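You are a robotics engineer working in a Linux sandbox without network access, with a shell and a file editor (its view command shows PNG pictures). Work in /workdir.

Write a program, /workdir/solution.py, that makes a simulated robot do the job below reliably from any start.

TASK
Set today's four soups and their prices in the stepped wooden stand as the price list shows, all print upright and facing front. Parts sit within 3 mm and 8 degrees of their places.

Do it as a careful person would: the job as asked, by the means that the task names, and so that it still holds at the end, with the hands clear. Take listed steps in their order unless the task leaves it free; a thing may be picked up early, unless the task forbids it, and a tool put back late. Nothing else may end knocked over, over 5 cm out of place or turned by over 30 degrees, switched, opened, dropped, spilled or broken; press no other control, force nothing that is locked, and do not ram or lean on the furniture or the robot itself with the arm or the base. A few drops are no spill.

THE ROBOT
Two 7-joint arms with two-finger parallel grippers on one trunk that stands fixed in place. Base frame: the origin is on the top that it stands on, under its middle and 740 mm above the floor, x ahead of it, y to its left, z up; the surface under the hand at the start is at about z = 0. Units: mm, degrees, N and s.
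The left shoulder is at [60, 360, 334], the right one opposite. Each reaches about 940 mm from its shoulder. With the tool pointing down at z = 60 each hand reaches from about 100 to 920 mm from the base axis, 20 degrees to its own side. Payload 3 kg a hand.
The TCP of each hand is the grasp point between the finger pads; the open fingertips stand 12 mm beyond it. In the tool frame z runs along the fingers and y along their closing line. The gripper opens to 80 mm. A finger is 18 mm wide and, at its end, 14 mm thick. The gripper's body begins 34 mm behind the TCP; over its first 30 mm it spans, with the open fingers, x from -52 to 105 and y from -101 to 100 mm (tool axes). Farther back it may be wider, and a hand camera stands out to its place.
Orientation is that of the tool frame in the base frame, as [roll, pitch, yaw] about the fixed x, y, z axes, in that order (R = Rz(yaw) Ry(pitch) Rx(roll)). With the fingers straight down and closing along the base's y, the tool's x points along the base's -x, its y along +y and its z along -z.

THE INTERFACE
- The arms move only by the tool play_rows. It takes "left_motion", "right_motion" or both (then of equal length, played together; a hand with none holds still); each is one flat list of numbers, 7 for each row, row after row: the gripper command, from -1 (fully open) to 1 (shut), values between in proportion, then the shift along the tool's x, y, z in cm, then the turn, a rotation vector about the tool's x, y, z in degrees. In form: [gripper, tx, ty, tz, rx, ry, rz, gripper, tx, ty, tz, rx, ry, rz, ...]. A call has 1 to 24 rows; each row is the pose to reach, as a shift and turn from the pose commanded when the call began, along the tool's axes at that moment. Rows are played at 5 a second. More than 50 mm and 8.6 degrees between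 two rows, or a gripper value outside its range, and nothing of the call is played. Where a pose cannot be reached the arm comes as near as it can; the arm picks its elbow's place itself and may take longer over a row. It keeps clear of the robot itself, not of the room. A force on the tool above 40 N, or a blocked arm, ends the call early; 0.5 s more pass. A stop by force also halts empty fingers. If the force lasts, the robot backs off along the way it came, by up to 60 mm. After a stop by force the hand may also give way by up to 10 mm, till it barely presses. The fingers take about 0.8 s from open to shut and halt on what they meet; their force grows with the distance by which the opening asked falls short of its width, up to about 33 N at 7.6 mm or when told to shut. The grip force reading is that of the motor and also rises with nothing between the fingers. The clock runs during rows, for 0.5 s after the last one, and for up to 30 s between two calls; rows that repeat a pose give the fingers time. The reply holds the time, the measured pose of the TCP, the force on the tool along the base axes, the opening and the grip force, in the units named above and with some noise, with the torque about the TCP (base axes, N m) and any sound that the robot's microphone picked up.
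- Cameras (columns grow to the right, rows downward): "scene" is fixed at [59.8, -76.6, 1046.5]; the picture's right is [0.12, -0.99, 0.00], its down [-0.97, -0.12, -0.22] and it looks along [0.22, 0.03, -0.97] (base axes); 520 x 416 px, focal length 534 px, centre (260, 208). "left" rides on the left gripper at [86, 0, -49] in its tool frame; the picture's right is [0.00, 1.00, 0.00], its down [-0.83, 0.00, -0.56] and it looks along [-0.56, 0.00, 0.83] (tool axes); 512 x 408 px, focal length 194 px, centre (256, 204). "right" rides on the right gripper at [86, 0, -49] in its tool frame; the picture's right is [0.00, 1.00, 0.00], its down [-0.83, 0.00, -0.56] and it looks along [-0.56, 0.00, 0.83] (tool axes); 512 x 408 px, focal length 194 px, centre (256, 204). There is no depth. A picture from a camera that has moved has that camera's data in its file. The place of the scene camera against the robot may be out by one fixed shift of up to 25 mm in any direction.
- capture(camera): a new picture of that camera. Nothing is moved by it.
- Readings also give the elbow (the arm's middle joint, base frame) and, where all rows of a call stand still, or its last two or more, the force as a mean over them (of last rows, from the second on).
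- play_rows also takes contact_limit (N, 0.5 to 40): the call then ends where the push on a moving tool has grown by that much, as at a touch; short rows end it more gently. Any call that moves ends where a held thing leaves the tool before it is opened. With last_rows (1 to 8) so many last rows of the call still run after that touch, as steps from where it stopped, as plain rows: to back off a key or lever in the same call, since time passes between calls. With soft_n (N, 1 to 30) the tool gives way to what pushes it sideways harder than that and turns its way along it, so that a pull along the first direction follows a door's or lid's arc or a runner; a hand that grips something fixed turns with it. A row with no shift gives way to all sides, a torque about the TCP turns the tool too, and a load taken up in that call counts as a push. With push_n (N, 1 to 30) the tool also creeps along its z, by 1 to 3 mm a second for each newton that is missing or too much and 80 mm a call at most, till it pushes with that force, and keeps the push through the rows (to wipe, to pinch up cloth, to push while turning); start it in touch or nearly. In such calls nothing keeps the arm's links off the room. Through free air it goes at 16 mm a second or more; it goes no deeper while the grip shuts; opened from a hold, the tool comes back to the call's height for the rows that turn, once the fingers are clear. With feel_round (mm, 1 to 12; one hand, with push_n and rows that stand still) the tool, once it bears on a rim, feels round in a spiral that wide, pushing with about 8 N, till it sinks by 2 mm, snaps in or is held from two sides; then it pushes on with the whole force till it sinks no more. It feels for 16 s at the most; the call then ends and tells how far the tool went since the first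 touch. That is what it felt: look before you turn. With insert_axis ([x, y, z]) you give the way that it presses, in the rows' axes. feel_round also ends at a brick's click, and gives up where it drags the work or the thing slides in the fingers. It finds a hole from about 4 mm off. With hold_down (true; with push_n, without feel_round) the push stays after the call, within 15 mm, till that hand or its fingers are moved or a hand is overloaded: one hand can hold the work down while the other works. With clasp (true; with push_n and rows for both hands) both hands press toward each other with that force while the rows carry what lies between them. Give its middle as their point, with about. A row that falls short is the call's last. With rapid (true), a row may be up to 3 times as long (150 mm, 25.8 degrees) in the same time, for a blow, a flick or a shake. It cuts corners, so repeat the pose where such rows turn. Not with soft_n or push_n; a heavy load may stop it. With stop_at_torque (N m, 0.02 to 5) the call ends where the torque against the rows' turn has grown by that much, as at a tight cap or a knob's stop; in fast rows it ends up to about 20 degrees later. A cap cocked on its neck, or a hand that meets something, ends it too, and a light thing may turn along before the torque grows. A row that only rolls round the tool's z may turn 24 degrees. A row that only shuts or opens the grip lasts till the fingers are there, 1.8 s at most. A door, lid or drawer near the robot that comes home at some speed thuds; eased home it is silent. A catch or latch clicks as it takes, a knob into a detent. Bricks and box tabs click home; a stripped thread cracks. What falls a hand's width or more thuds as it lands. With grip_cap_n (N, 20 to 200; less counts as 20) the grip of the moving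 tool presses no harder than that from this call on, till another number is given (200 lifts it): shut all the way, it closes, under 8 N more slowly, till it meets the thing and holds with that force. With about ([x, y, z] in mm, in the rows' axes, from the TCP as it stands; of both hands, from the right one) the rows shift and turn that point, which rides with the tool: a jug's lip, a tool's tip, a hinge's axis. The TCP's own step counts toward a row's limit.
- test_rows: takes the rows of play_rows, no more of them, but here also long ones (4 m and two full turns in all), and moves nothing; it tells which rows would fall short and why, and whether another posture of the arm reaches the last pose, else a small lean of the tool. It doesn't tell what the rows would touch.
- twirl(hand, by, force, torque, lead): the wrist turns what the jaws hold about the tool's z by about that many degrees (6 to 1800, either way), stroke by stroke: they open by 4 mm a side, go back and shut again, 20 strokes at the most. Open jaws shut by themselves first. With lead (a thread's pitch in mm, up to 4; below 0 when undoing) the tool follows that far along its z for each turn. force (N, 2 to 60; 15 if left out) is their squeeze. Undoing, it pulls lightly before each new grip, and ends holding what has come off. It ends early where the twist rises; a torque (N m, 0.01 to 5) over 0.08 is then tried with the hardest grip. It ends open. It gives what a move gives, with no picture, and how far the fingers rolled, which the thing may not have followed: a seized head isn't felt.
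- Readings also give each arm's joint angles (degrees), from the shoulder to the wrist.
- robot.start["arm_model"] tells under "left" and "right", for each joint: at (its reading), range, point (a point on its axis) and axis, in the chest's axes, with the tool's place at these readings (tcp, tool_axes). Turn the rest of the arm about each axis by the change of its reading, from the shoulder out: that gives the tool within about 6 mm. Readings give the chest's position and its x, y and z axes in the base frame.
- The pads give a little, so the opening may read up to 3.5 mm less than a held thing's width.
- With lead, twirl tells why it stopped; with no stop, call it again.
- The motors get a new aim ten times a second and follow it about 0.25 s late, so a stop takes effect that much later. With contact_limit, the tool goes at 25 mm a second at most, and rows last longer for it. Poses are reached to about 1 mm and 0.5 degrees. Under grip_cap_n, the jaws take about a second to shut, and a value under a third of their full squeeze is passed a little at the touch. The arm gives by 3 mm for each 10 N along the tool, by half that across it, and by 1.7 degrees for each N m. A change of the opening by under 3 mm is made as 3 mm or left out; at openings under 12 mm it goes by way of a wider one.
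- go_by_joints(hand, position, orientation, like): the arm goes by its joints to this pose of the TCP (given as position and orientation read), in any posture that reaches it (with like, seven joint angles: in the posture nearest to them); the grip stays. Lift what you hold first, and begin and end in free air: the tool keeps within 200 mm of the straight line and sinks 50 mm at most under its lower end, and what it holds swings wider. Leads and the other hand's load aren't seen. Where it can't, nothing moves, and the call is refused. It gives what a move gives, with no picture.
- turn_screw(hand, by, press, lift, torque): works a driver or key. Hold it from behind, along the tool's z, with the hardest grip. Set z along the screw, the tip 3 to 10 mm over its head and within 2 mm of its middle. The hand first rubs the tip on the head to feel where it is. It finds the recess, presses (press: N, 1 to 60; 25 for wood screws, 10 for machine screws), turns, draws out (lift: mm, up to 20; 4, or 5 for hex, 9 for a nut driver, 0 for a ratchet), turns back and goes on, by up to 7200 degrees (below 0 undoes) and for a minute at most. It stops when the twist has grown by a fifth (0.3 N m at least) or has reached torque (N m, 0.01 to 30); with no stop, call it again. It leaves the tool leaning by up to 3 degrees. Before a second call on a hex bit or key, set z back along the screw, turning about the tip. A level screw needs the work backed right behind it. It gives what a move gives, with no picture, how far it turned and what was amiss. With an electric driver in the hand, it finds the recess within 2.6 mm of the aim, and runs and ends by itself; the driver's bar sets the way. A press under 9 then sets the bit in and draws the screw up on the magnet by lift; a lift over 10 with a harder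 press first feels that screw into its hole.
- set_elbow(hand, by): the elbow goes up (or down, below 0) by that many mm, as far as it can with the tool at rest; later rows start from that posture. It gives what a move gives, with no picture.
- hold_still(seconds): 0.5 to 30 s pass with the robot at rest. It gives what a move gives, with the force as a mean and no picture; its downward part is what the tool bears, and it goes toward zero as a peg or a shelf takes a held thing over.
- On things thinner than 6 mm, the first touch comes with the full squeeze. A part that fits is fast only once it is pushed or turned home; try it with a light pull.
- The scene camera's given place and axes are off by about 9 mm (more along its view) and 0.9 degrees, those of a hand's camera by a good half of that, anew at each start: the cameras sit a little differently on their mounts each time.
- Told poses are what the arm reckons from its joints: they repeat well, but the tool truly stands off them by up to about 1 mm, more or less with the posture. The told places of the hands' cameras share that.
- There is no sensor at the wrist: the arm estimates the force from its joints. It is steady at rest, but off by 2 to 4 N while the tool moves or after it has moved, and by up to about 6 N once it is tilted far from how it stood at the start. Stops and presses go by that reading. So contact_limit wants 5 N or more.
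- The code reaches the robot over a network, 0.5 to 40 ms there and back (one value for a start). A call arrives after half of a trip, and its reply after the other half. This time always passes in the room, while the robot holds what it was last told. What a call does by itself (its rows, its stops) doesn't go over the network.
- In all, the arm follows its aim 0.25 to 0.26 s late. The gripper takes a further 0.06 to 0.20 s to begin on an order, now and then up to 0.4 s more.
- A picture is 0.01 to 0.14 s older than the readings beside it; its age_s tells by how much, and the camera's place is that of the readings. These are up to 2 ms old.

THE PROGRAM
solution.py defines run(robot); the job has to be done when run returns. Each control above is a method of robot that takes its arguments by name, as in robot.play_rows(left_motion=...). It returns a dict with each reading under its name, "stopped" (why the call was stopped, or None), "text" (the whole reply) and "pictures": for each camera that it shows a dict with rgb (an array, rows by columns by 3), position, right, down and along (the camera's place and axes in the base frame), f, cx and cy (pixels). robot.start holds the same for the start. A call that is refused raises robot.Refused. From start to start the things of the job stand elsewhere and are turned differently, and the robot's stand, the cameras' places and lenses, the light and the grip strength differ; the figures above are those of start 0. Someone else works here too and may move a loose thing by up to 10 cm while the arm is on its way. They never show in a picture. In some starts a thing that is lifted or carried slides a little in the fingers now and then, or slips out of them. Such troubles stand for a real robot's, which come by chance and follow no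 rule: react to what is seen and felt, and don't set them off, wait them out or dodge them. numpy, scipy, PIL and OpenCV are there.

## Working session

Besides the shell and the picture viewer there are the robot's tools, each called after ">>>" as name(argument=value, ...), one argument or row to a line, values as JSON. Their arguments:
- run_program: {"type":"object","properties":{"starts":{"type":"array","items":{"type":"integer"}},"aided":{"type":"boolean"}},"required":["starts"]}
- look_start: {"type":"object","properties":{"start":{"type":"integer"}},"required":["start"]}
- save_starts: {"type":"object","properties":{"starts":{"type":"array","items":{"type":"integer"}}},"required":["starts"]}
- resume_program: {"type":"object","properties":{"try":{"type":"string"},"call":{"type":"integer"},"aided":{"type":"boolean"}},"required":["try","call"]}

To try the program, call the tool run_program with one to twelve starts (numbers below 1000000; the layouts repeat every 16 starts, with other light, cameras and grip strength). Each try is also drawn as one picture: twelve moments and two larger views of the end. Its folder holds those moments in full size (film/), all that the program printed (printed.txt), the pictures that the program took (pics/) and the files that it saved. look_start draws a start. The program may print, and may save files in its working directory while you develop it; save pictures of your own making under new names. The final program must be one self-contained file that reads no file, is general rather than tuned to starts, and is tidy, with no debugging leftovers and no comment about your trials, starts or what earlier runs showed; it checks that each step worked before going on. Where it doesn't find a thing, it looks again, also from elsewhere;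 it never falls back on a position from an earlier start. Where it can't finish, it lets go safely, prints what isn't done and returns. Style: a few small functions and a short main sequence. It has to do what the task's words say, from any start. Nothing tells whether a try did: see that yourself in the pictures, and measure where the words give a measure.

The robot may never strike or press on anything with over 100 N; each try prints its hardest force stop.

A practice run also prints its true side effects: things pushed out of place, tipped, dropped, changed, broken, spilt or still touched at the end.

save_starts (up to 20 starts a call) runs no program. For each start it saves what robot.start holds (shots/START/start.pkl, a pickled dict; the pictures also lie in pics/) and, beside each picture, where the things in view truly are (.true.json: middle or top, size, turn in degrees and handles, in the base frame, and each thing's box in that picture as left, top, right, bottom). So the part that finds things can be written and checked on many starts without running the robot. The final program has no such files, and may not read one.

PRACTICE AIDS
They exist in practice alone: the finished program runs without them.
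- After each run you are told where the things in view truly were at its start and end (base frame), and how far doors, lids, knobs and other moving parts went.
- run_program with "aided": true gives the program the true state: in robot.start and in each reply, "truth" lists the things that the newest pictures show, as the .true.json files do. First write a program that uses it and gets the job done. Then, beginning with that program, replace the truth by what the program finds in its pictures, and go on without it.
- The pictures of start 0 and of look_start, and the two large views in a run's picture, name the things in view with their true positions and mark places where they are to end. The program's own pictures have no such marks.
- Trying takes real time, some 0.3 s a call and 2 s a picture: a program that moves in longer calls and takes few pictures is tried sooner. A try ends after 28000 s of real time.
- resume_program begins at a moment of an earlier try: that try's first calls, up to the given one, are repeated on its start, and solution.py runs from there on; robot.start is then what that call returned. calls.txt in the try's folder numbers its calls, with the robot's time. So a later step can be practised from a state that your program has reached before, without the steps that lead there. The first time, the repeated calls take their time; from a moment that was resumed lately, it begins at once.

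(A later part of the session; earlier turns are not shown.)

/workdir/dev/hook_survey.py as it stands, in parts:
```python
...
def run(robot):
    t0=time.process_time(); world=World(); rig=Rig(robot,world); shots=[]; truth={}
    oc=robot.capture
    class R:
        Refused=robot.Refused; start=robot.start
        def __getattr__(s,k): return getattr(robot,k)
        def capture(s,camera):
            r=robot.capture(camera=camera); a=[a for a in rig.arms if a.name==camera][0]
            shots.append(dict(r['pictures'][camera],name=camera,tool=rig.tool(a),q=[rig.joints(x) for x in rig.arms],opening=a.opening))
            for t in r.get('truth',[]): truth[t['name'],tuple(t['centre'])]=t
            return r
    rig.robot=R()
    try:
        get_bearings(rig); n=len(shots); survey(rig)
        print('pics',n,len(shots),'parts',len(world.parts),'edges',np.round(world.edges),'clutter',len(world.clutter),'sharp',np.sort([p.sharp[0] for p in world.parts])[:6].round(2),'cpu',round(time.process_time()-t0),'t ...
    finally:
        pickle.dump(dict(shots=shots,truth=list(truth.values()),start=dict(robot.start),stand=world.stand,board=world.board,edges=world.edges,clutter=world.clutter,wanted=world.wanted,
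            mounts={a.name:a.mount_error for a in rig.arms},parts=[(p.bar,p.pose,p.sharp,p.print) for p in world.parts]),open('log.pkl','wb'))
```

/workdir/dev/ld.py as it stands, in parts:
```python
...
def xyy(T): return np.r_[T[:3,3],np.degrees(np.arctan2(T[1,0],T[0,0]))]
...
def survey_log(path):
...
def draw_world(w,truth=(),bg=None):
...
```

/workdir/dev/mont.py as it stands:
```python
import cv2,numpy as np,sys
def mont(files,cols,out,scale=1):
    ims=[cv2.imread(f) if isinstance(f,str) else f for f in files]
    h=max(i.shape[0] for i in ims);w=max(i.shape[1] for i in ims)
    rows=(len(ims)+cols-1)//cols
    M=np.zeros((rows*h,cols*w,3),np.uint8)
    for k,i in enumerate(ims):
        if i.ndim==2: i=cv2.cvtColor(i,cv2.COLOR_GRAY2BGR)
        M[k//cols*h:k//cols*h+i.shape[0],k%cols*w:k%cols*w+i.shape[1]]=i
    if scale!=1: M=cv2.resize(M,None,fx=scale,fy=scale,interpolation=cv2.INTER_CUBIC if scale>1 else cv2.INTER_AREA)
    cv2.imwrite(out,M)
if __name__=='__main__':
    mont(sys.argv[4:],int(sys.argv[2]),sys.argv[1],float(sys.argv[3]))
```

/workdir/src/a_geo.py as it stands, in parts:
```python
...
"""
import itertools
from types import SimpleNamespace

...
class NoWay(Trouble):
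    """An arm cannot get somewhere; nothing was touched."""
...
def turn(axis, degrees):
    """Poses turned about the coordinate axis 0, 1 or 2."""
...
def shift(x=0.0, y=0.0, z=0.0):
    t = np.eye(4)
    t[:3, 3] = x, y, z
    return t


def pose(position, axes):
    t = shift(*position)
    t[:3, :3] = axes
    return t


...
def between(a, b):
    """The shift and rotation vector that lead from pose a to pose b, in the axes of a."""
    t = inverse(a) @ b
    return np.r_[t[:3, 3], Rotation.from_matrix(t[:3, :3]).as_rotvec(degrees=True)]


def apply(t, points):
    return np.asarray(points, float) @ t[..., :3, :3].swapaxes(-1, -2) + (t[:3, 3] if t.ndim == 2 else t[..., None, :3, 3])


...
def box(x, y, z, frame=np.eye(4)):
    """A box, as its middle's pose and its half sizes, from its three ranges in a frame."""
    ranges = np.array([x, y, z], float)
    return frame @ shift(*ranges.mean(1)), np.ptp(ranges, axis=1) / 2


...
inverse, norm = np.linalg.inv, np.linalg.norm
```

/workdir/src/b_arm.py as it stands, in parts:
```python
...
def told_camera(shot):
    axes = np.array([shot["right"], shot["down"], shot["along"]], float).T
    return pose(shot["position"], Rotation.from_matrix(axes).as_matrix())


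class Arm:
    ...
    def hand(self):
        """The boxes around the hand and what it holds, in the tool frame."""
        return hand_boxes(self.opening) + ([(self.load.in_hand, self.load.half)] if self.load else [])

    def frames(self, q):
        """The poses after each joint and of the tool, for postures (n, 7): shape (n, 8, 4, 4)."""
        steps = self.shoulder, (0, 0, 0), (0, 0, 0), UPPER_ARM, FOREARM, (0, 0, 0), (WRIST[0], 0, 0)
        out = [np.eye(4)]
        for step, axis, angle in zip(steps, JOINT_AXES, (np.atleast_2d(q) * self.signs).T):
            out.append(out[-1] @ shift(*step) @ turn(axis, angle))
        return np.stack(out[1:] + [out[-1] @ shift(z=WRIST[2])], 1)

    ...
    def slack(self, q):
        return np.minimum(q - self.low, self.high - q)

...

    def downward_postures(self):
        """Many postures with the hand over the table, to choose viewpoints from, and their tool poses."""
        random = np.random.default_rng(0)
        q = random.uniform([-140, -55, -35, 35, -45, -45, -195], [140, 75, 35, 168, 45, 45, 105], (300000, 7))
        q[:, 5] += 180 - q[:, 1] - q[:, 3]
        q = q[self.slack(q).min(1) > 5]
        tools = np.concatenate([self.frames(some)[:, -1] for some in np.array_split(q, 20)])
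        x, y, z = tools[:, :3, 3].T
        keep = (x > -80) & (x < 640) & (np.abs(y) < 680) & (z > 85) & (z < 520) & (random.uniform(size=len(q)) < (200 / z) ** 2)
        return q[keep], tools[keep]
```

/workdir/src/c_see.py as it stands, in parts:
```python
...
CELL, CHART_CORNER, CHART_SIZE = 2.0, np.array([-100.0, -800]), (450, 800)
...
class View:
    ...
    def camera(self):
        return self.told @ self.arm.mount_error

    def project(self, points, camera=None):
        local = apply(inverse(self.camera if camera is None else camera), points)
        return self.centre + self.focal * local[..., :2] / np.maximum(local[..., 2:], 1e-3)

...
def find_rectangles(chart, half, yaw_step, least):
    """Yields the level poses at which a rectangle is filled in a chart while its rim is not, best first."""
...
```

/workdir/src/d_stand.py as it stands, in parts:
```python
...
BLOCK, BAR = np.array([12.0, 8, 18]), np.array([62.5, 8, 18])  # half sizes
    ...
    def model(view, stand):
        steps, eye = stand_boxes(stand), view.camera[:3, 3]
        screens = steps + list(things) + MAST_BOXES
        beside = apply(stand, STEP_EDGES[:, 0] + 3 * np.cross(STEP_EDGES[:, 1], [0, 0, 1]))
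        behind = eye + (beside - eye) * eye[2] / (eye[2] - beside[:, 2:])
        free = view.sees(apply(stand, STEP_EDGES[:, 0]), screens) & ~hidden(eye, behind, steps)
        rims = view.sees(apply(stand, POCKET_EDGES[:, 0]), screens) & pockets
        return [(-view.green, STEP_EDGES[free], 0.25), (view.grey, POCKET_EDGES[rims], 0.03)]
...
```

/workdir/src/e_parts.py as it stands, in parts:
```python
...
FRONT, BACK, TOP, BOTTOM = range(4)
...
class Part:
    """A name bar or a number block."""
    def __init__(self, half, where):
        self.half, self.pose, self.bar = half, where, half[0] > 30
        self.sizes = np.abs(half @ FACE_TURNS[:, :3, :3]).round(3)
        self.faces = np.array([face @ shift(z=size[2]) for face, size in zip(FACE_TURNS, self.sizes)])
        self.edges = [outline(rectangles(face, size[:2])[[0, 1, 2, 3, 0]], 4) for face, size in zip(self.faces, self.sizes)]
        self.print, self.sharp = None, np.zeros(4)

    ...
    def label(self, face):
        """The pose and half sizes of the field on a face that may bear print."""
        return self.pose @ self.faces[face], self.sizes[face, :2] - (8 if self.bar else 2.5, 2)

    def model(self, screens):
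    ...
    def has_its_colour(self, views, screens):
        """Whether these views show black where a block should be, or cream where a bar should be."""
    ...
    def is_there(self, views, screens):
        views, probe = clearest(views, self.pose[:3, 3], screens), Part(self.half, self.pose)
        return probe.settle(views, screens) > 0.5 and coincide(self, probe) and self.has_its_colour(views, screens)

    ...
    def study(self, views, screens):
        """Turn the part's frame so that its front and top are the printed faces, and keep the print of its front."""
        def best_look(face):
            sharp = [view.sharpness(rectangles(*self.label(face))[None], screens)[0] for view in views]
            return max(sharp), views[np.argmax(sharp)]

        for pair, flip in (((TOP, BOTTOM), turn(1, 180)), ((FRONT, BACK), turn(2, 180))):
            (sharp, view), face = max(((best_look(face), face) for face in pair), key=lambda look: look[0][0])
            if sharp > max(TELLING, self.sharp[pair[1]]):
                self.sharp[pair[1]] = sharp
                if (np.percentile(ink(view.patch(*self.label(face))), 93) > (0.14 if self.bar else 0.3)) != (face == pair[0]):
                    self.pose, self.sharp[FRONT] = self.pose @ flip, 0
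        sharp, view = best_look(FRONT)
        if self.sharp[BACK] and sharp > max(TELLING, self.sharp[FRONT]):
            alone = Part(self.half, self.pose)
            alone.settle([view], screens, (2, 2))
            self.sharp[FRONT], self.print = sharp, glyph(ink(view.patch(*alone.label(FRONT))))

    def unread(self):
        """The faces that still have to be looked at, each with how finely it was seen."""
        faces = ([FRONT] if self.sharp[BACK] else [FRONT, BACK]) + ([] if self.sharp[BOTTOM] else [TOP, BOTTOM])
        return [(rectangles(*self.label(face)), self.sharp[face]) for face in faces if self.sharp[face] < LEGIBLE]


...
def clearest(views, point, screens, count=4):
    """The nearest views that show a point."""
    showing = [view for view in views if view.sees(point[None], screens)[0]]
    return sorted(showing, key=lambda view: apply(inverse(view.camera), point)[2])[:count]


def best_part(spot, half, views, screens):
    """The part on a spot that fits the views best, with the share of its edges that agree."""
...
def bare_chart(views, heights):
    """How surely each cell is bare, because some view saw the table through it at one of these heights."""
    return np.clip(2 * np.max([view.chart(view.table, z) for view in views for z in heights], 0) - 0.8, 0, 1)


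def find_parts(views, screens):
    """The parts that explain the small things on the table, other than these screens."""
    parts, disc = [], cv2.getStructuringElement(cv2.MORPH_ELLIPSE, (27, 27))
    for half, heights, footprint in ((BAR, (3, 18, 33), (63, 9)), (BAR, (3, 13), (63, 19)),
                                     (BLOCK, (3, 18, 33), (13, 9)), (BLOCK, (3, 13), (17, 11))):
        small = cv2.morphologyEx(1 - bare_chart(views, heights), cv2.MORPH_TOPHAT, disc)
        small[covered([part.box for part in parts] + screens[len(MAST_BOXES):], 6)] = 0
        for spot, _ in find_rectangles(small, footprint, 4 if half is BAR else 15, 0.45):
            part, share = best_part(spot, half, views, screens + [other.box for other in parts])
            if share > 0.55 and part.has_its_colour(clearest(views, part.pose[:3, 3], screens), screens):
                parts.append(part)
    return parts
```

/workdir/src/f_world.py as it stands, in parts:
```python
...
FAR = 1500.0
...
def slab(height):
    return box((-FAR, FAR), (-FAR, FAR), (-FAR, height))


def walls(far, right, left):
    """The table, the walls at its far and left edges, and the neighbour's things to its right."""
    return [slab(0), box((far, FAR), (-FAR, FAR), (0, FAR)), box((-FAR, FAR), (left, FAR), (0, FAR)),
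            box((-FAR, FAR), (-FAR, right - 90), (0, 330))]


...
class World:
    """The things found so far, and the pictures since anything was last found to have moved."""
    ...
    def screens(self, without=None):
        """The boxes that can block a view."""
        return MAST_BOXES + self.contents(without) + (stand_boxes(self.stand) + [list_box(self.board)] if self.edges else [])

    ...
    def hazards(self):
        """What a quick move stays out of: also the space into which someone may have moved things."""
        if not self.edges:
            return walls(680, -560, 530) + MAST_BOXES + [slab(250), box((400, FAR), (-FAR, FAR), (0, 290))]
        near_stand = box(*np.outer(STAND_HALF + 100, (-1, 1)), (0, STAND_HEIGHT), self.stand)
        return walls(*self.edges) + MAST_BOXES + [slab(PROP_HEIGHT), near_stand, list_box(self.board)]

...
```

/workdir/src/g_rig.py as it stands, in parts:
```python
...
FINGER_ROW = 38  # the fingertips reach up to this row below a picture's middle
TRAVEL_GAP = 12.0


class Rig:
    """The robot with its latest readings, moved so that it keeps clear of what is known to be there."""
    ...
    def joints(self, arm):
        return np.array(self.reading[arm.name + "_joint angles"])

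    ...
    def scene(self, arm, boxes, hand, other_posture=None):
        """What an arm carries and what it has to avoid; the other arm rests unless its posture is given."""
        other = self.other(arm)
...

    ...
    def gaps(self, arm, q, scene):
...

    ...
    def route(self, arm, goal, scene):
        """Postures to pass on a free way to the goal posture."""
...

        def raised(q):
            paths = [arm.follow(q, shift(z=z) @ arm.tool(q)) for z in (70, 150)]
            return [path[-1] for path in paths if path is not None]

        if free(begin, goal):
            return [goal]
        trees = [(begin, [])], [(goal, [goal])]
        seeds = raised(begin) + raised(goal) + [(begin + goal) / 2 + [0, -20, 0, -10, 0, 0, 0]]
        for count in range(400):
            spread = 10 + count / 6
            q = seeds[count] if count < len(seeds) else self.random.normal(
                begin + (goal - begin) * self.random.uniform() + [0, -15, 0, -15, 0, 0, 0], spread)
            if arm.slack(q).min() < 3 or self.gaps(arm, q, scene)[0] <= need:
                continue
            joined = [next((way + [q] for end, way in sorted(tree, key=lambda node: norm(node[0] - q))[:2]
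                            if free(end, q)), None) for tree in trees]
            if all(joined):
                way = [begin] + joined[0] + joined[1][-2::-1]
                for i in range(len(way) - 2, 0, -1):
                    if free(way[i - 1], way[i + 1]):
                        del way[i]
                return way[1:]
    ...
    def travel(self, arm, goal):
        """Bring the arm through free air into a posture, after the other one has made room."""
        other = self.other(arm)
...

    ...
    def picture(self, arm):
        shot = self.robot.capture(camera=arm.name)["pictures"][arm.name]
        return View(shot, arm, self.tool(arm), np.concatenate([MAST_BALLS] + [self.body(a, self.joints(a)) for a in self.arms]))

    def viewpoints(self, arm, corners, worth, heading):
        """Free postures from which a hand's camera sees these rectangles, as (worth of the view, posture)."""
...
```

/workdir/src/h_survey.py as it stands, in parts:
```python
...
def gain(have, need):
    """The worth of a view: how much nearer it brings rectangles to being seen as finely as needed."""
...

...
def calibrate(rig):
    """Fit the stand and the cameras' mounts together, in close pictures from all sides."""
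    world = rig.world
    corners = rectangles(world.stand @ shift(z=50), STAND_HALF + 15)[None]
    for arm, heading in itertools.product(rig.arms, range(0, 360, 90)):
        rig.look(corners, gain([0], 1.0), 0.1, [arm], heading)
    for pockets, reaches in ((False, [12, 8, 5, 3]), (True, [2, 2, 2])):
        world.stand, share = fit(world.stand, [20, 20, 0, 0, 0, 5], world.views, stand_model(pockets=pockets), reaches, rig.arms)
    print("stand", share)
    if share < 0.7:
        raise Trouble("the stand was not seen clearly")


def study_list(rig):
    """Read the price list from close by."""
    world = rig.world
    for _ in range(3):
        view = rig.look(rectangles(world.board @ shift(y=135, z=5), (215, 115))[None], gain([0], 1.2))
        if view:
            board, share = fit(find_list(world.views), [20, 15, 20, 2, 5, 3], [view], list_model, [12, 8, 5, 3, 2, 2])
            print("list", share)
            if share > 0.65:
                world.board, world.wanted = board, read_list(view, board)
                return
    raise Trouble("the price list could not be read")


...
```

```bash
cd /workdir && tail -8 runs/008_start55/calls.txt | cut -c1-420; ls runs/008_start55/film | tail -5
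```

```text
166 394.9 s go_by_joints
167 397.1 s go_by_joints
168 398.5 s go_by_joints
169 398.5 s capture
170 401.7 s go_by_joints
171 405.8 s go_by_joints
172 408.4 s go_by_joints
173 409.3 s go_by_joints
07_198s.png
08_237s.png
09_281s.png
10_358s.png
11_409s.png
```

View /workdir/runs/008_start55/film.png

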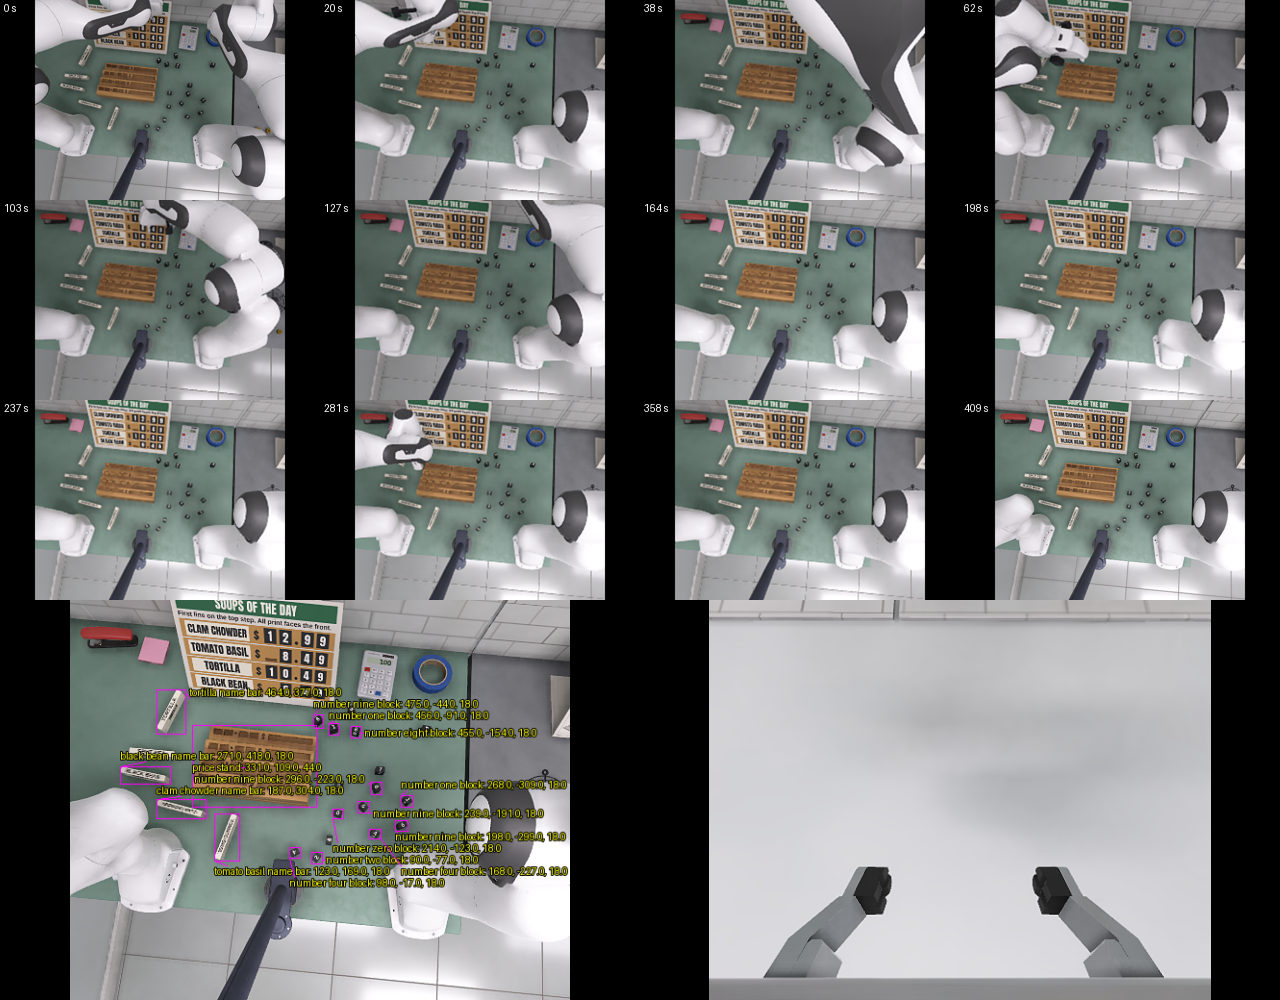

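```bash
cd /workdir/dev && cat > t24.py <<'E'
from ld import *
d,rig,w=survey_log('/workdir/runs/008_start55')
print(w.edges,len(d['shots']))
for s in d['shots'][-4:]: print(s['name'],s['tool'][:3,3],np.round(s['q'][1 if s['name']=='left' else 0]))
mont([draw_world(w),cv2.resize(w.views[-1].raw[...,::-1],None,fx=1.1,fy=1.1)],2,'a.png')
E
python3 t24.py; ls ../runs/008_start55/pics | tail -4; ls ../runs/008_start55/ ../runs/008_start55/film
```

```text
(np.float64(742.0), np.float64(-476.0), np.float64(746.0)) 37
right [ 609.2 -294.4   99.8] [ -5.  22.  12. 128. -31.  28. -58.]
right [488.9 382.3 150.1] [ 60.  57.   0.  70.  -8.  17. -23.]
left [ 327.1 -253.5  116.7] [ 75.  35.  -6. 104. -38.  38.  85.]
left [-30.3 563.6 129.9] [-125.  -13.   12.  166.    4.   58.  -31.]
204_left.json
204_left.png
213_left.json
213_left.png
../runs/008_start55/:
calls.txt
film
film.png
log.pkl
pics
printed.txt
solution.py

../runs/008_start55/film:
00_0s.png
01_20s.png
02_38s.png
03_62s.png
04_103s.png
05_127s.png
06_164s.png
07_198s.png
08_237s.png
09_281s.png
10_358s.png
11_409s.png
```

View /workdir/dev/a.png

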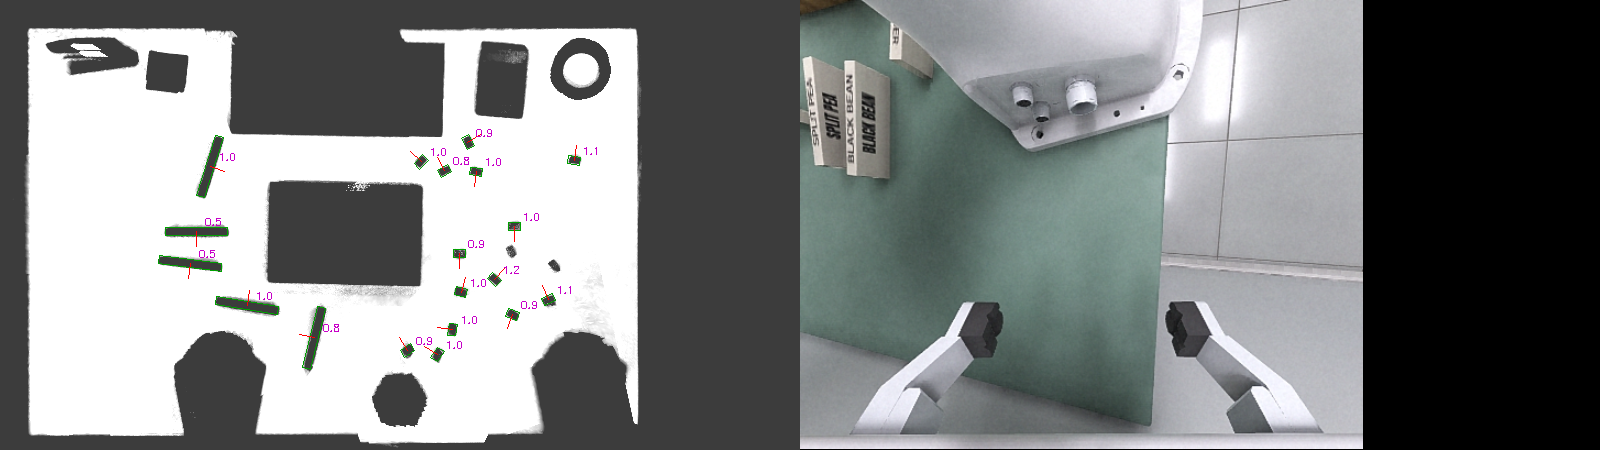

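```bash
cd /workdir && cat > solution.py <<'E'
def run(robot):
    s=robot.start
    print([s[k] for k in ('left_position','left_orientation','left_wrist_force','left_joint angles','left_elbow')])
    robot.capture(camera='left'); robot.capture(camera='right')
E
```

```text
(no output)
```

>>> resume_program(
  try="runs/008_start55",
  call=173,
)

```text
start 55: the program ran to its end; ended at 406 s after 2 calls; force stops 1, the hardest at 50 N; side effects: none; picture: runs/009_start55/film.png
truly, at the start (base frame, mm): price stand middle [331.0, 109.0, 44.0], turned 89.0 degrees; clam chowder name bar middle [187.0, 304.0, 18.0], turned 81.0 degrees; number one block middle [456.0, -91.0, 18.0], turned 114.0 degrees; number two block middle [90.0, -77.0, 18.0], turned 149.0 degrees; number nine block middle [198.0, -299.0, 18.0], turned 116.0 degrees; number nine block middle [475.0, -44.0, 18.0], turned 137.0 degrees; tomato basil name bar middle [123.0, 169.0, 18.0], turned 166.0 degrees; number eight block middle [455.0, -154.0, 18.0], turned -102.0 degrees; number four block middle [98.0, -17.0, 18.0], turned 123.0 degrees; number nine block middle [239.0, -191.0, 18.0], turned 48.0 degrees; tortilla name bar middle [464.0, 377.0, 18.0], turned -18.0 degrees; number one block middle [268.0, -309.0, 18.0], turned -140.0 degrees; number zero block middle [214.0, -123.0, 18.0], turned 77.0 degrees; number four block middle [168.0, -227.0, 18.0], turned -115.0 degrees; number nine block middle [296.0, -223.0, 18.0], turned 29.0 degrees; black bean name bar middle [271.0, 418.0, 18.0], turned -97.0 degrees
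truly, at the end (base frame, mm): price stand middle [331.0, 109.0, 44.0], turned 89.0 degrees; clam chowder name bar middle [187.0, 304.0, 18.0], turned 81.0 degrees; number one block middle [456.0, -91.0, 18.0], turned 114.0 degrees; number two block middle [90.0, -77.0, 18.0], turned 149.0 degrees; number nine block middle [198.0, -299.0, 18.0], turned 116.0 degrees; number nine block middle [475.0, -44.0, 18.0], turned 137.0 degrees; tomato basil name bar middle [123.0, 169.0, 18.0], turned 166.0 degrees; number eight block middle [455.0, -154.0, 18.0], turned -102.0 degrees; number four block middle [98.0, -17.0, 18.0], turned 123.0 degrees; number nine block middle [239.0, -191.0, 18.0], turned 48.0 degrees; tortilla name bar middle [464.0, 377.0, 18.0], turned -18.0 degrees; number one block middle [268.0, -309.0, 18.0], turned -140.0 degrees; number zero block middle [214.0, -123.0, 18.0], turned 77.0 degrees; number four block middle [168.0, -227.0, 18.0], turned -115.0 degrees; number nine block middle [296.0, -223.0, 18.0], turned 29.0 degrees; black bean name bar middle [271.0, 418.0, 18.0], turned -97.0 degrees
[[-308.4, 702.5, 528.8], [-47.1, 26.5, -5.1], [-3.3, -4.1, 1.0], [-49.4, -0.6, -111.4, 133.7, 114.0, 120.0, -68.8], [-19.9, 385.0, 650.1]]
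```

>>> resume_program(
  try="runs/008_start55",
  call=172,
)

```text
start 55: the program ran to its end; ended at 405 s after 2 calls; force stops 0; side effects: none; picture: runs/010_start55/film.png
truly, at the start (base frame, mm): price stand middle [331.0, 109.0, 44.0], turned 89.0 degrees; clam chowder name bar middle [187.0, 304.0, 18.0], turned 81.0 degrees; number one block middle [456.0, -91.0, 18.0], turned 114.0 degrees; number two block middle [90.0, -77.0, 18.0], turned 149.0 degrees; number nine block middle [198.0, -299.0, 18.0], turned 116.0 degrees; number nine block middle [475.0, -44.0, 18.0], turned 137.0 degrees; tomato basil name bar middle [123.0, 169.0, 18.0], turned 166.0 degrees; number eight block middle [455.0, -154.0, 18.0], turned -102.0 degrees; number four block middle [98.0, -17.0, 18.0], turned 123.0 degrees; number nine block middle [239.0, -191.0, 18.0], turned 48.0 degrees; tortilla name bar middle [464.0, 377.0, 18.0], turned -18.0 degrees; number one block middle [268.0, -309.0, 18.0], turned -140.0 degrees; number zero block middle [214.0, -123.0, 18.0], turned 77.0 degrees; number four block middle [168.0, -227.0, 18.0], turned -115.0 degrees; number nine block middle [296.0, -223.0, 18.0], turned 29.0 degrees; black bean name bar middle [271.0, 418.0, 18.0], turned -97.0 degrees
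truly, at the end (base frame, mm): price stand middle [331.0, 109.0, 44.0], turned 89.0 degrees; clam chowder name bar middle [187.0, 304.0, 18.0], turned 81.0 degrees; number one block middle [456.0, -91.0, 18.0], turned 114.0 degrees; number two block middle [90.0, -77.0, 18.0], turned 149.0 degrees; number nine block middle [198.0, -299.0, 18.0], turned 116.0 degrees; number nine block middle [475.0, -44.0, 18.0], turned 137.0 degrees; tomato basil name bar middle [123.0, 169.0, 18.0], turned 166.0 degrees; number eight block middle [455.0, -154.0, 18.0], turned -102.0 degrees; number four block middle [98.0, -17.0, 18.0], turned 123.0 degrees; number nine block middle [239.0, -191.0, 18.0], turned 48.0 degrees; tortilla name bar middle [464.0, 377.0, 18.0], turned -18.0 degrees; number one block middle [268.0, -309.0, 18.0], turned -140.0 degrees; number zero block middle [214.0, -123.0, 18.0], turned 77.0 degrees; number four block middle [168.0, -227.0, 18.0], turned -115.0 degrees; number nine block middle [296.0, -223.0, 18.0], turned 29.0 degrees; black bean name bar middle [271.0, 418.0, 18.0], turned -97.0 degrees
[[-308.2, 701.5, 530.3], [-47.1, 26.8, -5.2], [-2.4, -1.5, 0.9], [-49.2, -0.5, -111.8, 133.6, 113.9, 120.4, -68.8], [-19.9, 385.0, 650.1]]
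```

```bash
cd /workdir/dev && cat > t16.py <<'E'
from ld import *
ims=[]
for r in sys.argv[1:]:
    d,rig,w=survey_log('/workdir/runs/'+r); ims.append(draw_world(w)[15:440,0:780]); del d,rig,w
mont(ims,2,'a.png')
E
python3 t16.py 008_start50 008_start51 008_start54 008_start56
```

```text
(no output)
```

View /workdir/dev/a.png

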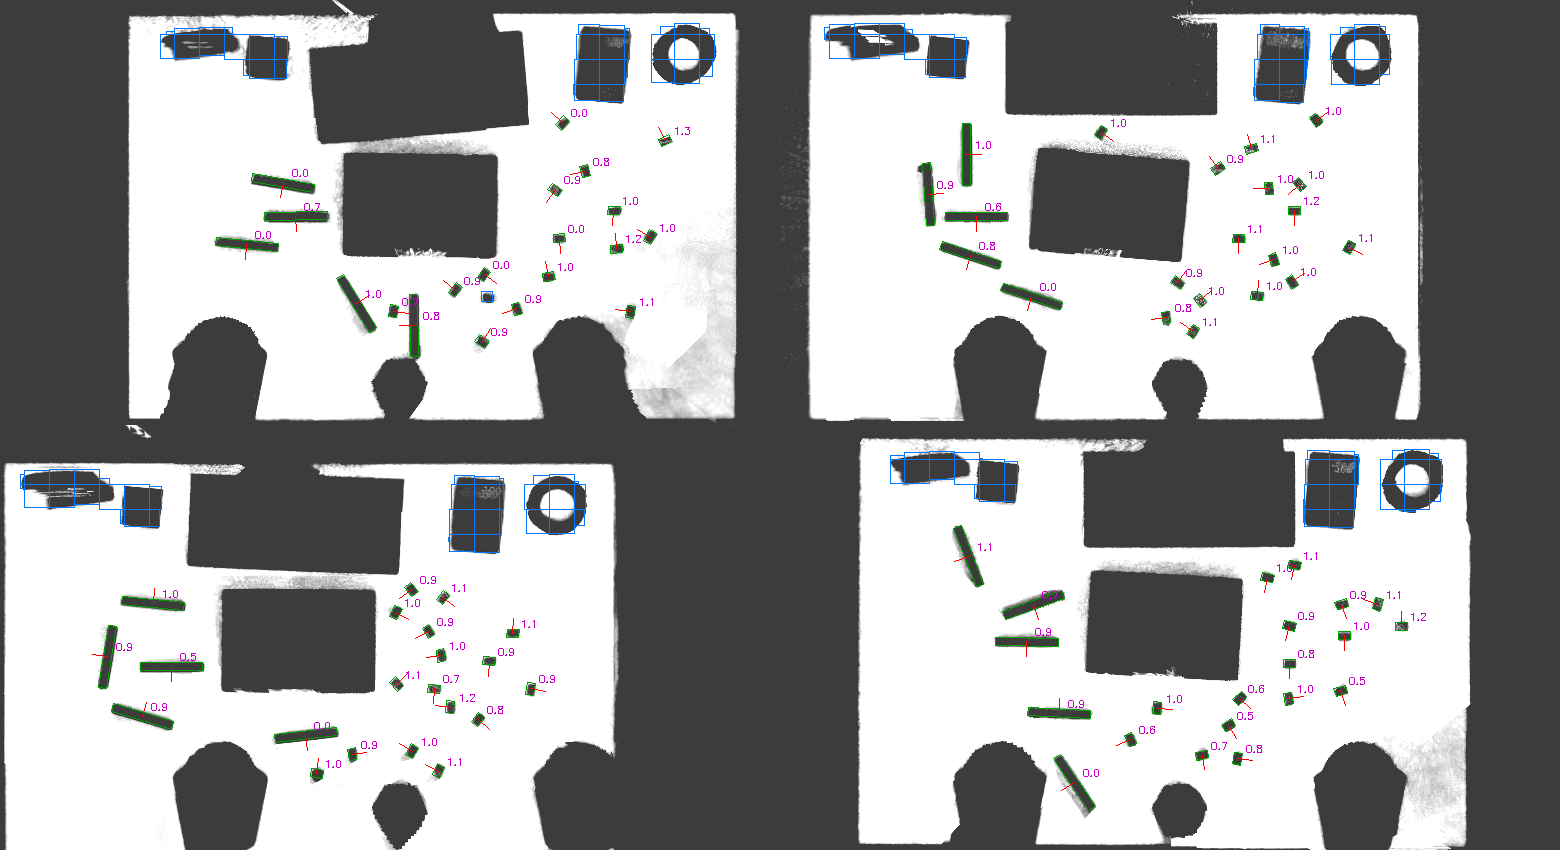

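```bash
cd /workdir/dev && cat > t25.py <<'E'
from ld import *
d,rig,w=survey_log('/workdir/runs/008_start50')
for p in w.parts:
    if p.sharp[0]==0: print(xyy(p.pose),p.sharp)
faces=[f for p in w.parts for f in p.unread()]
t0=time.time()
for arm in rig.arms:
    o=rig.viewpoints(arm,np.array([f[0] for f in faces]),gain([f[1] for f in faces],0.99),None); print(arm.name,len(faces),len(o),sorted([round(float(x[0]),2) for x in o])[-4:],time.time()-t0)
ims=[]
for r,spots in(('008_start50',[(219,-169)]),('008_start55',[(296,-223),(268,-309)])):
    d,rig,w=survey_log('/workdir/runs/'+r); scr=w.screens()
    disc=cv2.getStructuringElement(cv2.MORPH_ELLIPSE, (27, 27))
    small = cv2.morphologyEx(1 - bare_chart(w.views, (3,18,33)), cv2.MORPH_TOPHAT, disc)
    C=list(find_rectangles(small,(13,9),15,0.2))
    for s in spots:
        c,sc=min(C,key=lambda c:norm(c[0][:2,3]-s)); p,sh=best_part(c,BLOCK,w.views,scr); V=clearest(w.views,p.pose[:3,3],scr)
        print(s,xyy(c),round(sc,2),xyy(p.pose),p.pose[2,:3],round(sh,2),p.has_its_colour(V,scr),[round(apply(inverse(v.camera),p.pose[:3,3])[2]) for v in V])
        for v in V:
            px=v.project(p.pose[:3,3]); im=cv2.getRectSubPix(v.raw[...,::-1].copy(),(60,60),tuple(map(float,px))); im=cv2.resize(im,None,fx=4,fy=4,interpolation=cv2.INTER_CUBIC)
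            for _,e,_ in p.model(scr)(v,p.pose):
                for q in v.project(apply(p.pose,e[:,0])): cv2.circle(im,tuple(np.int32((q-px+30)*4)),1,(0,0,255),-1)
            ims.append(im)
        T=shift(*s,18)
        ims.append(cv2.resize(np.uint8(255*cv2.getRectSubPix(np.float32(small),(40,40),tuple(map(float,(np.array(s)-CHART_CORNER)/2)))),None,fx=6,fy=6))
mont(ims,5,'a.png')
E
python3 t25.py | cut -c1-200; awk '{print $NF}' ../runs/008_start50/calls.txt | tail -30 | tr '\n' ' '
```

```text
[402.05 231.73  18.   -99.44] [0.   0.92 0.   1.52]
[279.75 304.48  18.   -95.46] [0.   0.6  0.   0.91]
[ 291.31 -320.49   18.    -86.46] [0.   0.94 0.   1.04]
[ 522.   -327.81   18.    137.74] [0.   1.1  0.   1.18]
[ 218.69 -170.2    18.    -34.93] [0.   1.18 0.   0.83]
right 10 2 [0.58, 0.62] 0.13486456871032715
left 10 1 [1.05] 0.25393176078796387
(219, -169) [ 220. -170.    0.    0.] 0.8 [ 220. -170.   18.    0.] [0. 0. 1.] 0.0 False []
(296, -223) [ 296. -224.    0.    0.] 0.72 [ 295.55 -224.44   18.     27.87] [ 0. -0.  1.] 0.56 True [100, 105, 110, 127]
(268, -309) [ 268. -310.    0.   45.] 0.81 [ 267.6  -309.91   18.     36.79] [0. 0. 1.] 0.47 True [98, 98, 135, 175]
capture go_by_joints go_by_joints capture go_by_joints go_by_joints go_by_joints go_by_joints go_by_joints go_by_joints go_by_joints capture go_by_joints go_by_joints go_by_joints go_by_joints go_by_joints go_by_joints go_by_joints go_by_joints capture go_by_joints go_by_joints go_by_joints go_by_joints go_by_joints go_by_joints go_by_joints go_by_joints go_by_joints 
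```

View /workdir/dev/a.png

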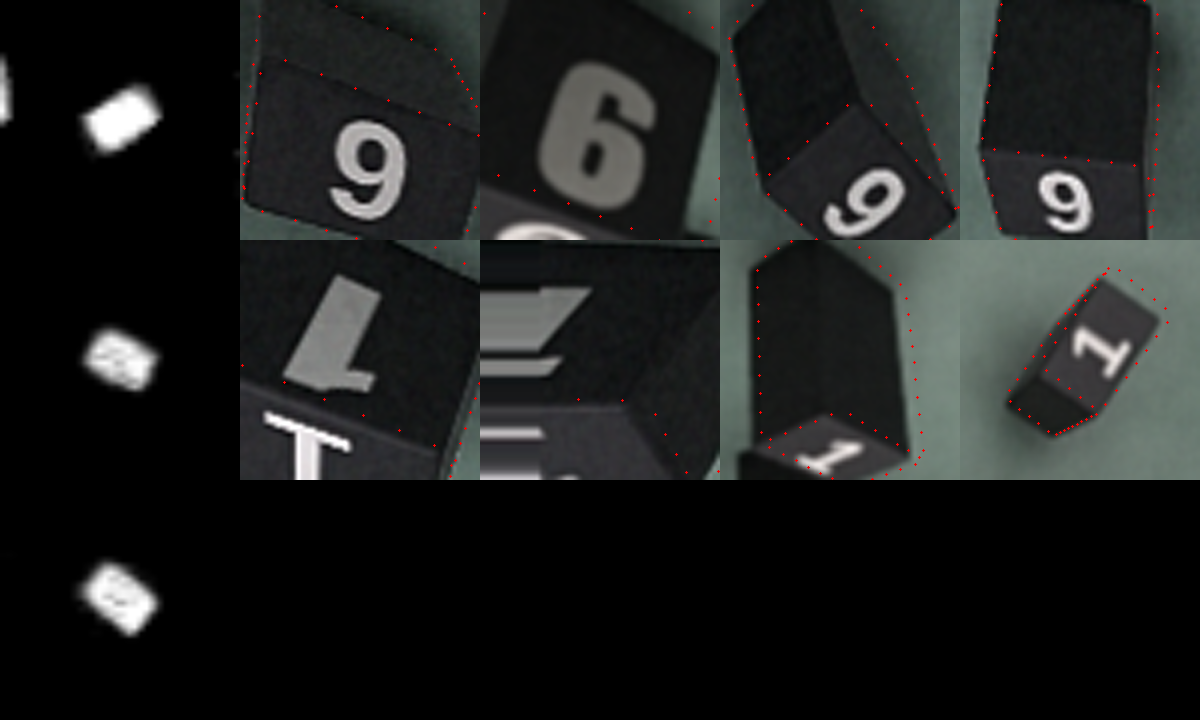

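```bash
cd /workdir && cat > dev/hook_settle.py <<'E'

def run(robot):
    world=World(); rig=Rig(robot,world); world.edges=(742,-676,542); world.stand=shift(358,-42)@turn(2,-91); world.board=shift(520,-40)@turn(2,-90)@turn(0,60)
    rows=[float(value) for k in range(1, 5) for value in (-1, 2 * k, 0, -4 * k, 0, 0, 0)]
    rig.call("play_rows", left_motion=rows, right_motion=rows)
    arm=rig.arms[0]; sc=rig.scene(arm,world.hazards(),arm.hand()); rnd=np.random.default_rng(1); n=0
    oc=rig.call
    def call(control,**a):
        try: return oc(control,**a)
        except NoWay as e:
            print('REFUSED',str(e)[:330],np.round(rig.joints(arm)),np.round(a.get('like'))); raise
    rig.call=call
    for i in rnd.permutation(len(arm.lookouts)):
        q=arm.lookouts[i]
        if arm.lookout_tools[i][2,3]>140 or rig.gaps(arm,q,sc)[0]<14: continue
        try: rig.travel(arm,q)
        except NoWay as e: print('noway',str(e)[:40]); continue
        n+=1
        if n<=5:
            a=robot.capture(camera='right')['pictures']['right']; rig.call('hold_still',seconds=1.0); b=robot.capture(camera='right')['pictures']['right']
            g=[cv2.cvtColor(x['rgb'],cv2.COLOR_RGB2GRAY) for x in (a,b)]
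            p=cv2.goodFeaturesToTrack(g[0][:230],60,0.05,8); p2,st,_=cv2.calcOpticalFlowPyrLK(g[0],g[1],p,None)
            print('flow',np.median(np.abs(p2-p)[:,0],0).round(2),'told',between(told_camera(a),told_camera(b)).round(2),'age',a.get('age_s'),'q err',np.abs(rig.joints(arm)-q).max().round(1))
        if n>=30: break
E
cat src/*.py dev/hook_settle.py > solution.py
```

```text
(no output)
```

>>> run_program(
  starts=[50],
  aided=true,
)

```text
start 50: the program ran to its end; ended at 161 s after 75 calls; force stops 0; side effects: none; picture: runs/011_start50/film.png
truly, at the start (base frame, mm): price stand middle [358.0, -42.0, 44.0], turned -91.0 degrees; clam chowder name bar middle [279.0, 304.0, 18.0], turned -96.0 degrees; number one block middle [271.0, -434.0, 18.0], turned 99.0 degrees; number two block middle [173.0, -178.0, 18.0], turned 84.0 degrees; number nine block middle [219.0, -169.0, 18.0], turned -31.0 degrees; number nine block middle [294.0, -502.0, 18.0], turned 148.0 degrees; tomato basil name bar middle [118.0, -31.0, 18.0], turned -179.0 degrees; number four block middle [486.0, -532.0, 18.0], turned 113.0 degrees; number nine block middle [145.0, -462.0, 18.0], turned 166.0 degrees; tortilla name bar middle [401.0, 231.0, 18.0], turned -100.0 degrees; number one block middle [388.0, -313.0, 18.0], turned -125.0 degrees; number zero block middle [521.0, -328.0, 18.0], turned 137.0 degrees; number four block middle [151.0, -235.0, 18.0], turned -166.0 degrees; number nine block middle [189.0, -112.0, 18.0], turned 142.0 degrees; black bean name bar middle [161.0, 85.0, 18.0], turned 32.0 degrees; number nine block middle [146.0, 11.0, 18.0], turned -14.0 degrees
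truly, at the end (base frame, mm): price stand middle [358.0, -42.0, 44.0], turned -91.0 degrees; clam chowder name bar middle [279.0, 304.0, 18.0], turned -96.0 degrees; number one block middle [271.0, -434.0, 18.0], turned 99.0 degrees; number two block middle [173.0, -178.0, 18.0], turned 84.0 degrees; number nine block middle [219.0, -169.0, 18.0], turned -31.0 degrees; number nine block middle [294.0, -502.0, 18.0], turned 148.0 degrees; tomato basil name bar middle [118.0, -31.0, 18.0], turned -179.0 degrees; number four block middle [486.0, -532.0, 18.0], turned 113.0 degrees; number nine block middle [145.0, -462.0, 18.0], turned 166.0 degrees; tortilla name bar middle [401.0, 231.0, 18.0], turned -100.0 degrees; number one block middle [388.0, -313.0, 18.0], turned -125.0 degrees; number zero block middle [521.0, -328.0, 18.0], turned 137.0 degrees; number four block middle [151.0, -235.0, 18.0], turned -166.0 degrees; number nine block middle [189.0, -112.0, 18.0], turned 142.0 degrees; black bean name bar middle [161.0, 85.0, 18.0], turned 32.0 degrees; number nine block middle [146.0, 11.0, 18.0], turned -14.0 degrees
flow [0.43 0.28] told [-0.19  0.12  0.35  0.   -0.06  0.05] age 0.033 q err 5.2
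flow [0.3 0.2] told [-0.33 -0.    0.05 -0.    0.05 -0.03] age 0.026 q err 1.1
flow [0.24 0.3 ] told [-0.13 -0.04 -0.05  0.01  0.05 -0.07] age 0.045 q err 17.8
flow [0.11 0.26] told [ 0.23  0.24  0.03  0.01 -0.02  0.03] age 0.028 q err 14.9
flow [0.26 0.64] told [ 0.37  0.12  0.25 -0.04 -0.07  0.11] age 0.03 q err 5.4
```

```bash
cd /workdir && python3 - <<'E'
s=open('dev/hook_settle.py').read()
a=s.index("        if n<=5:"); b=s.index("        if n>=30")
s=s[:a]+'''        q1=rig.joints(arm); rig.call('hold_still',seconds=0.5); q2=rig.joints(arm)
        e=lambda q:arm.frames(q)[0,3,:3,3]
        if norm(e(q1)-e(q))>12: print(np.round(q).astype(int),np.round(q1-q).astype(int),np.abs(q2-q1).max().round(1),round(norm(e(q1)-e(q))),round(rig.gaps(arm,q,sc)[0]),round(rig.gaps(arm,q1,sc)[0]))
'''+s[b:]
s=s.replace("n>=30","n>=40").replace("np.random.default_rng(1)","np.random.default_rng(2)")
open('dev/hook_settle.py','w').write(s)
E
cat src/*.py dev/hook_settle.py > solution.py
```

```text
(no output)
```

>>> run_program(
  starts=[50],
  aided=true,
)

```text
start 50: the program ran to its end; ended at 229 s after 112 calls; force stops 0; side effects: none; picture: runs/012_start50/film.png
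truly, at the start (base frame, mm): price stand middle [358.0, -42.0, 44.0], turned -91.0 degrees; clam chowder name bar middle [279.0, 304.0, 18.0], turned -96.0 degrees; number one block middle [271.0, -434.0, 18.0], turned 99.0 degrees; number two block middle [173.0, -178.0, 18.0], turned 84.0 degrees; number nine block middle [219.0, -169.0, 18.0], turned -31.0 degrees; number nine block middle [294.0, -502.0, 18.0], turned 148.0 degrees; tomato basil name bar middle [118.0, -31.0, 18.0], turned -179.0 degrees; number four block middle [486.0, -532.0, 18.0], turned 113.0 degrees; number nine block middle [145.0, -462.0, 18.0], turned 166.0 degrees; tortilla name bar middle [401.0, 231.0, 18.0], turned -100.0 degrees; number one block middle [388.0, -313.0, 18.0], turned -125.0 degrees; number zero block middle [521.0, -328.0, 18.0], turned 137.0 degrees; number four block middle [151.0, -235.0, 18.0], turned -166.0 degrees; number nine block middle [189.0, -112.0, 18.0], turned 142.0 degrees; black bean name bar middle [161.0, 85.0, 18.0], turned 32.0 degrees; number nine block middle [146.0, 11.0, 18.0], turned -14.0 degrees
truly, at the end (base frame, mm): price stand middle [358.0, -42.0, 44.0], turned -91.0 degrees; clam chowder name bar middle [279.0, 304.0, 18.0], turned -96.0 degrees; number one block middle [271.0, -434.0, 18.0], turned 99.0 degrees; number two block middle [173.0, -178.0, 18.0], turned 84.0 degrees; number nine block middle [219.0, -169.0, 18.0], turned -31.0 degrees; number nine block middle [294.0, -502.0, 18.0], turned 148.0 degrees; tomato basil name bar middle [118.0, -31.0, 18.0], turned -179.0 degrees; number four block middle [486.0, -532.0, 18.0], turned 113.0 degrees; number nine block middle [145.0, -462.0, 18.0], turned 166.0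 degrees; tortilla name bar middle [401.0, 231.0, 18.0], turned -100.0 degrees; number one block middle [388.0, -313.0, 18.0], turned -125.0 degrees; number zero block middle [521.0, -328.0, 18.0], turned 137.0 degrees; number four block middle [151.0, -235.0, 18.0], turned -166.0 degrees; number nine block middle [189.0, -112.0, 18.0], turned 142.0 degrees; black bean name bar middle [161.0, 85.0, 18.0], turned 32.0 degrees; number nine block middle [146.0, 11.0, 18.0], turned -14.0 degrees
```

```bash
cd /workdir && python3 - <<'E'
def sub(p,a,b):
    s=open(p).read(); assert a in s,(p,a); open(p,'w').write(s.replace(a,b))
sub('src/b_arm.py',"random.uniform([-140, -55","random.uniform([-75, -55")
sub('src/b_arm.py',"(300000, 7)","(260000, 7)")
sub('src/b_arm.py',"0)\n\n\n    def downward","0)\n\n    def downward")
sub('src/e_parts.py',"key=lambda view: apply(inverse(view.camera), point)[2])","key=lambda view: norm(view.camera[:3, 3] - point))")
sub('src/e_parts.py',"share > 0.55 and","share > 0.5 and")
sub('src/e_parts.py','''        return self.pose @ self.faces[face], self.sizes[face, :2] - (8 if self.bar else 2.5, 2)
''','''        blank = 3.5 if face in (FRONT, BACK) and self.sharp[BOTTOM] else 0
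        return self.pose @ self.faces[face] @ shift(y=blank), self.sizes[face, :2] - (8 if self.bar else 2.5, 2 + blank)
''')
sub('src/e_parts.py','''            alone = Part(self.half, self.pose)
''','''            alone = copy.copy(self)
''')
sub('src/e_parts.py',"views, probe = clearest(views, self.pose[:3, 3], screens), Part(self.half, self.pose)","views, probe = clearest(views, self.pose[:3, 3], screens), copy.copy(self)")
sub('src/a_geo.py',"import itertools\n","import copy\nimport itertools\n")
sub('src/f_world.py','''    """The table, the walls at its far and left edges, and the neighbour's things to its right."""
    return [slab(0), box((far, FAR), (-FAR, FAR), (0, FAR)), box((-FAR, FAR), (left, FAR), (0, FAR)),
            box((-FAR, FAR), (-FAR, right - 90), (0, 330))]
''','''    """The table, the walls at its far and left edges, the neighbour's things to its right and the unseen room behind."""
    return [slab(0), box((far - 15, FAR), (-FAR, FAR), (0, FAR)), box((-FAR, FAR), (left - 15, FAR), (0, FAR)),
            box((-FAR, FAR), (-FAR, right - 90), (0, 330)), box((-FAR, -330), (-FAR, FAR), (0, FAR))]
''')
sub('src/f_world.py',"walls(680, -560, 530)","walls(695, -560, 545)")
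sub('src/g_rig.py','''        seeds = raised(begin) + raised(goal) + [(begin + goal) / 2 + [0, -20, 0, -10, 0, 0, 0]]
        for count in range(400):
            spread = 10 + count / 6
            q = seeds[count] if count < len(seeds) else self.random.normal(
                begin + (goal - begin) * self.random.uniform() + [0, -15, 0, -15, 0, 0, 0], spread)
            if arm.slack(q).min() < 3 or self.gaps(arm, q, scene)[0] <= need:
''','''        seeds = raised(begin) + raised(goal) + [(begin + goal) / 2 + [0, -20, 0, -10, 0, 0, 0]]
        for count in range(500):
            guess = self.random.normal(begin + (goal - begin) * self.random.uniform(), 8 + count / 12)
            guess = guess + self.random.uniform() * (TUCKED - guess) * (TUCKED != 0)
            q = seeds[count] if count < len(seeds) else np.clip(guess, -ORDINARY, ORDINARY)
            if arm.slack(q).min() < 3 or self.gaps(arm, q, scene)[0] <= need:
''')
sub('src/g_rig.py',"TRAVEL_GAP = 12.0\n","TRAVEL_GAP = 12.0\nTUCKED, ORDINARY = np.array([0, -30, 0, 120, 0, 75, 0]), np.array([150, 80, 70, 170, 70, 140, 200])\n")
sub('src/g_rig.py','''        shot = self.robot.capture(''','''        self.call("hold_still", seconds=0.5)
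        shot = self.robot.capture(''')
sub('src/h_survey.py','''    print("stand", share)\n''','')
sub('src/h_survey.py','''            print("list", share)\n''','')
E
cat > dev/t26.py <<'E'
from ld import *
# offline routes between random lookouts
class R:
    class Refused(Exception): pass
for r in sys.argv[1:]:
    d,rig,w=survey_log('/workdir/runs/'+r); rnd=np.random.default_rng(0)
    for arm in rig.arms:
        sc=rig.scene(arm,w.hazards(),arm.hand()); idx=rnd.permutation(len(arm.lookouts))[:400]; idx=idx[rig.gaps(arm,arm.lookouts[idx],sc)>14]
        idx=sorted(idx,key=lambda i:rig.gaps(arm,arm.lookouts[i],sc)[0])[:40]; rnd.shuffle(idx)
        Q=[arm.rest]+list(arm.lookouts[idx]); t0=time.time(); N=[]
        for a,b in zip(Q[:-1],Q[1:]):
            rig.reading=dict(rig.reading); rig.reading[arm.name+'_joint angles']=a
            try: N.append(len(rig.route(arm,b,sc)))
            except NoWay: N.append(0); print('fail',a.round(),b.round())
        print(r,arm.name,len(arm.lookouts),np.bincount(N),'%.2fs'%((time.time()-t0)/len(N)))
E
cd dev; python3 t26.py 008_start50 008_start55 | cut -c1-200
```

```text
008_start50 right 30300 [ 0 20 15  5] 0.03s
008_start50 left 30295 [ 0 20 18  2] 0.03s
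008_start55 right 30286 [ 0 25 10  4  1] 0.03s
008_start55 left 30291 [ 0 23 10  5  2] 0.03s
```

```bash
cd /workdir && python3 - <<'E'
s=open('dev/hook_survey.py').read()
s=s.replace("    rig.robot=R()\n","    rig.robot=R()\n    def init(self,*a):\n        Exception.__init__(self,*a); print('NOWAY',str(a[0])[:260],[np.round(rig.joints(x)).astype(int).tolist() for x in rig.arms])\n    NoWay.__init__=init\n")
open('dev/hook_survey.py','w').write(s)
E
cat src/*.py dev/hook_survey.py > solution.py; python3 -c "import solution"; rm -rf runs/006_*/pics runs/00[789]_*/pics runs/01*/pics; df -h /workdir | tail -1
```

```text
/dev/vda        252G  1.9G   80G   3% /
```

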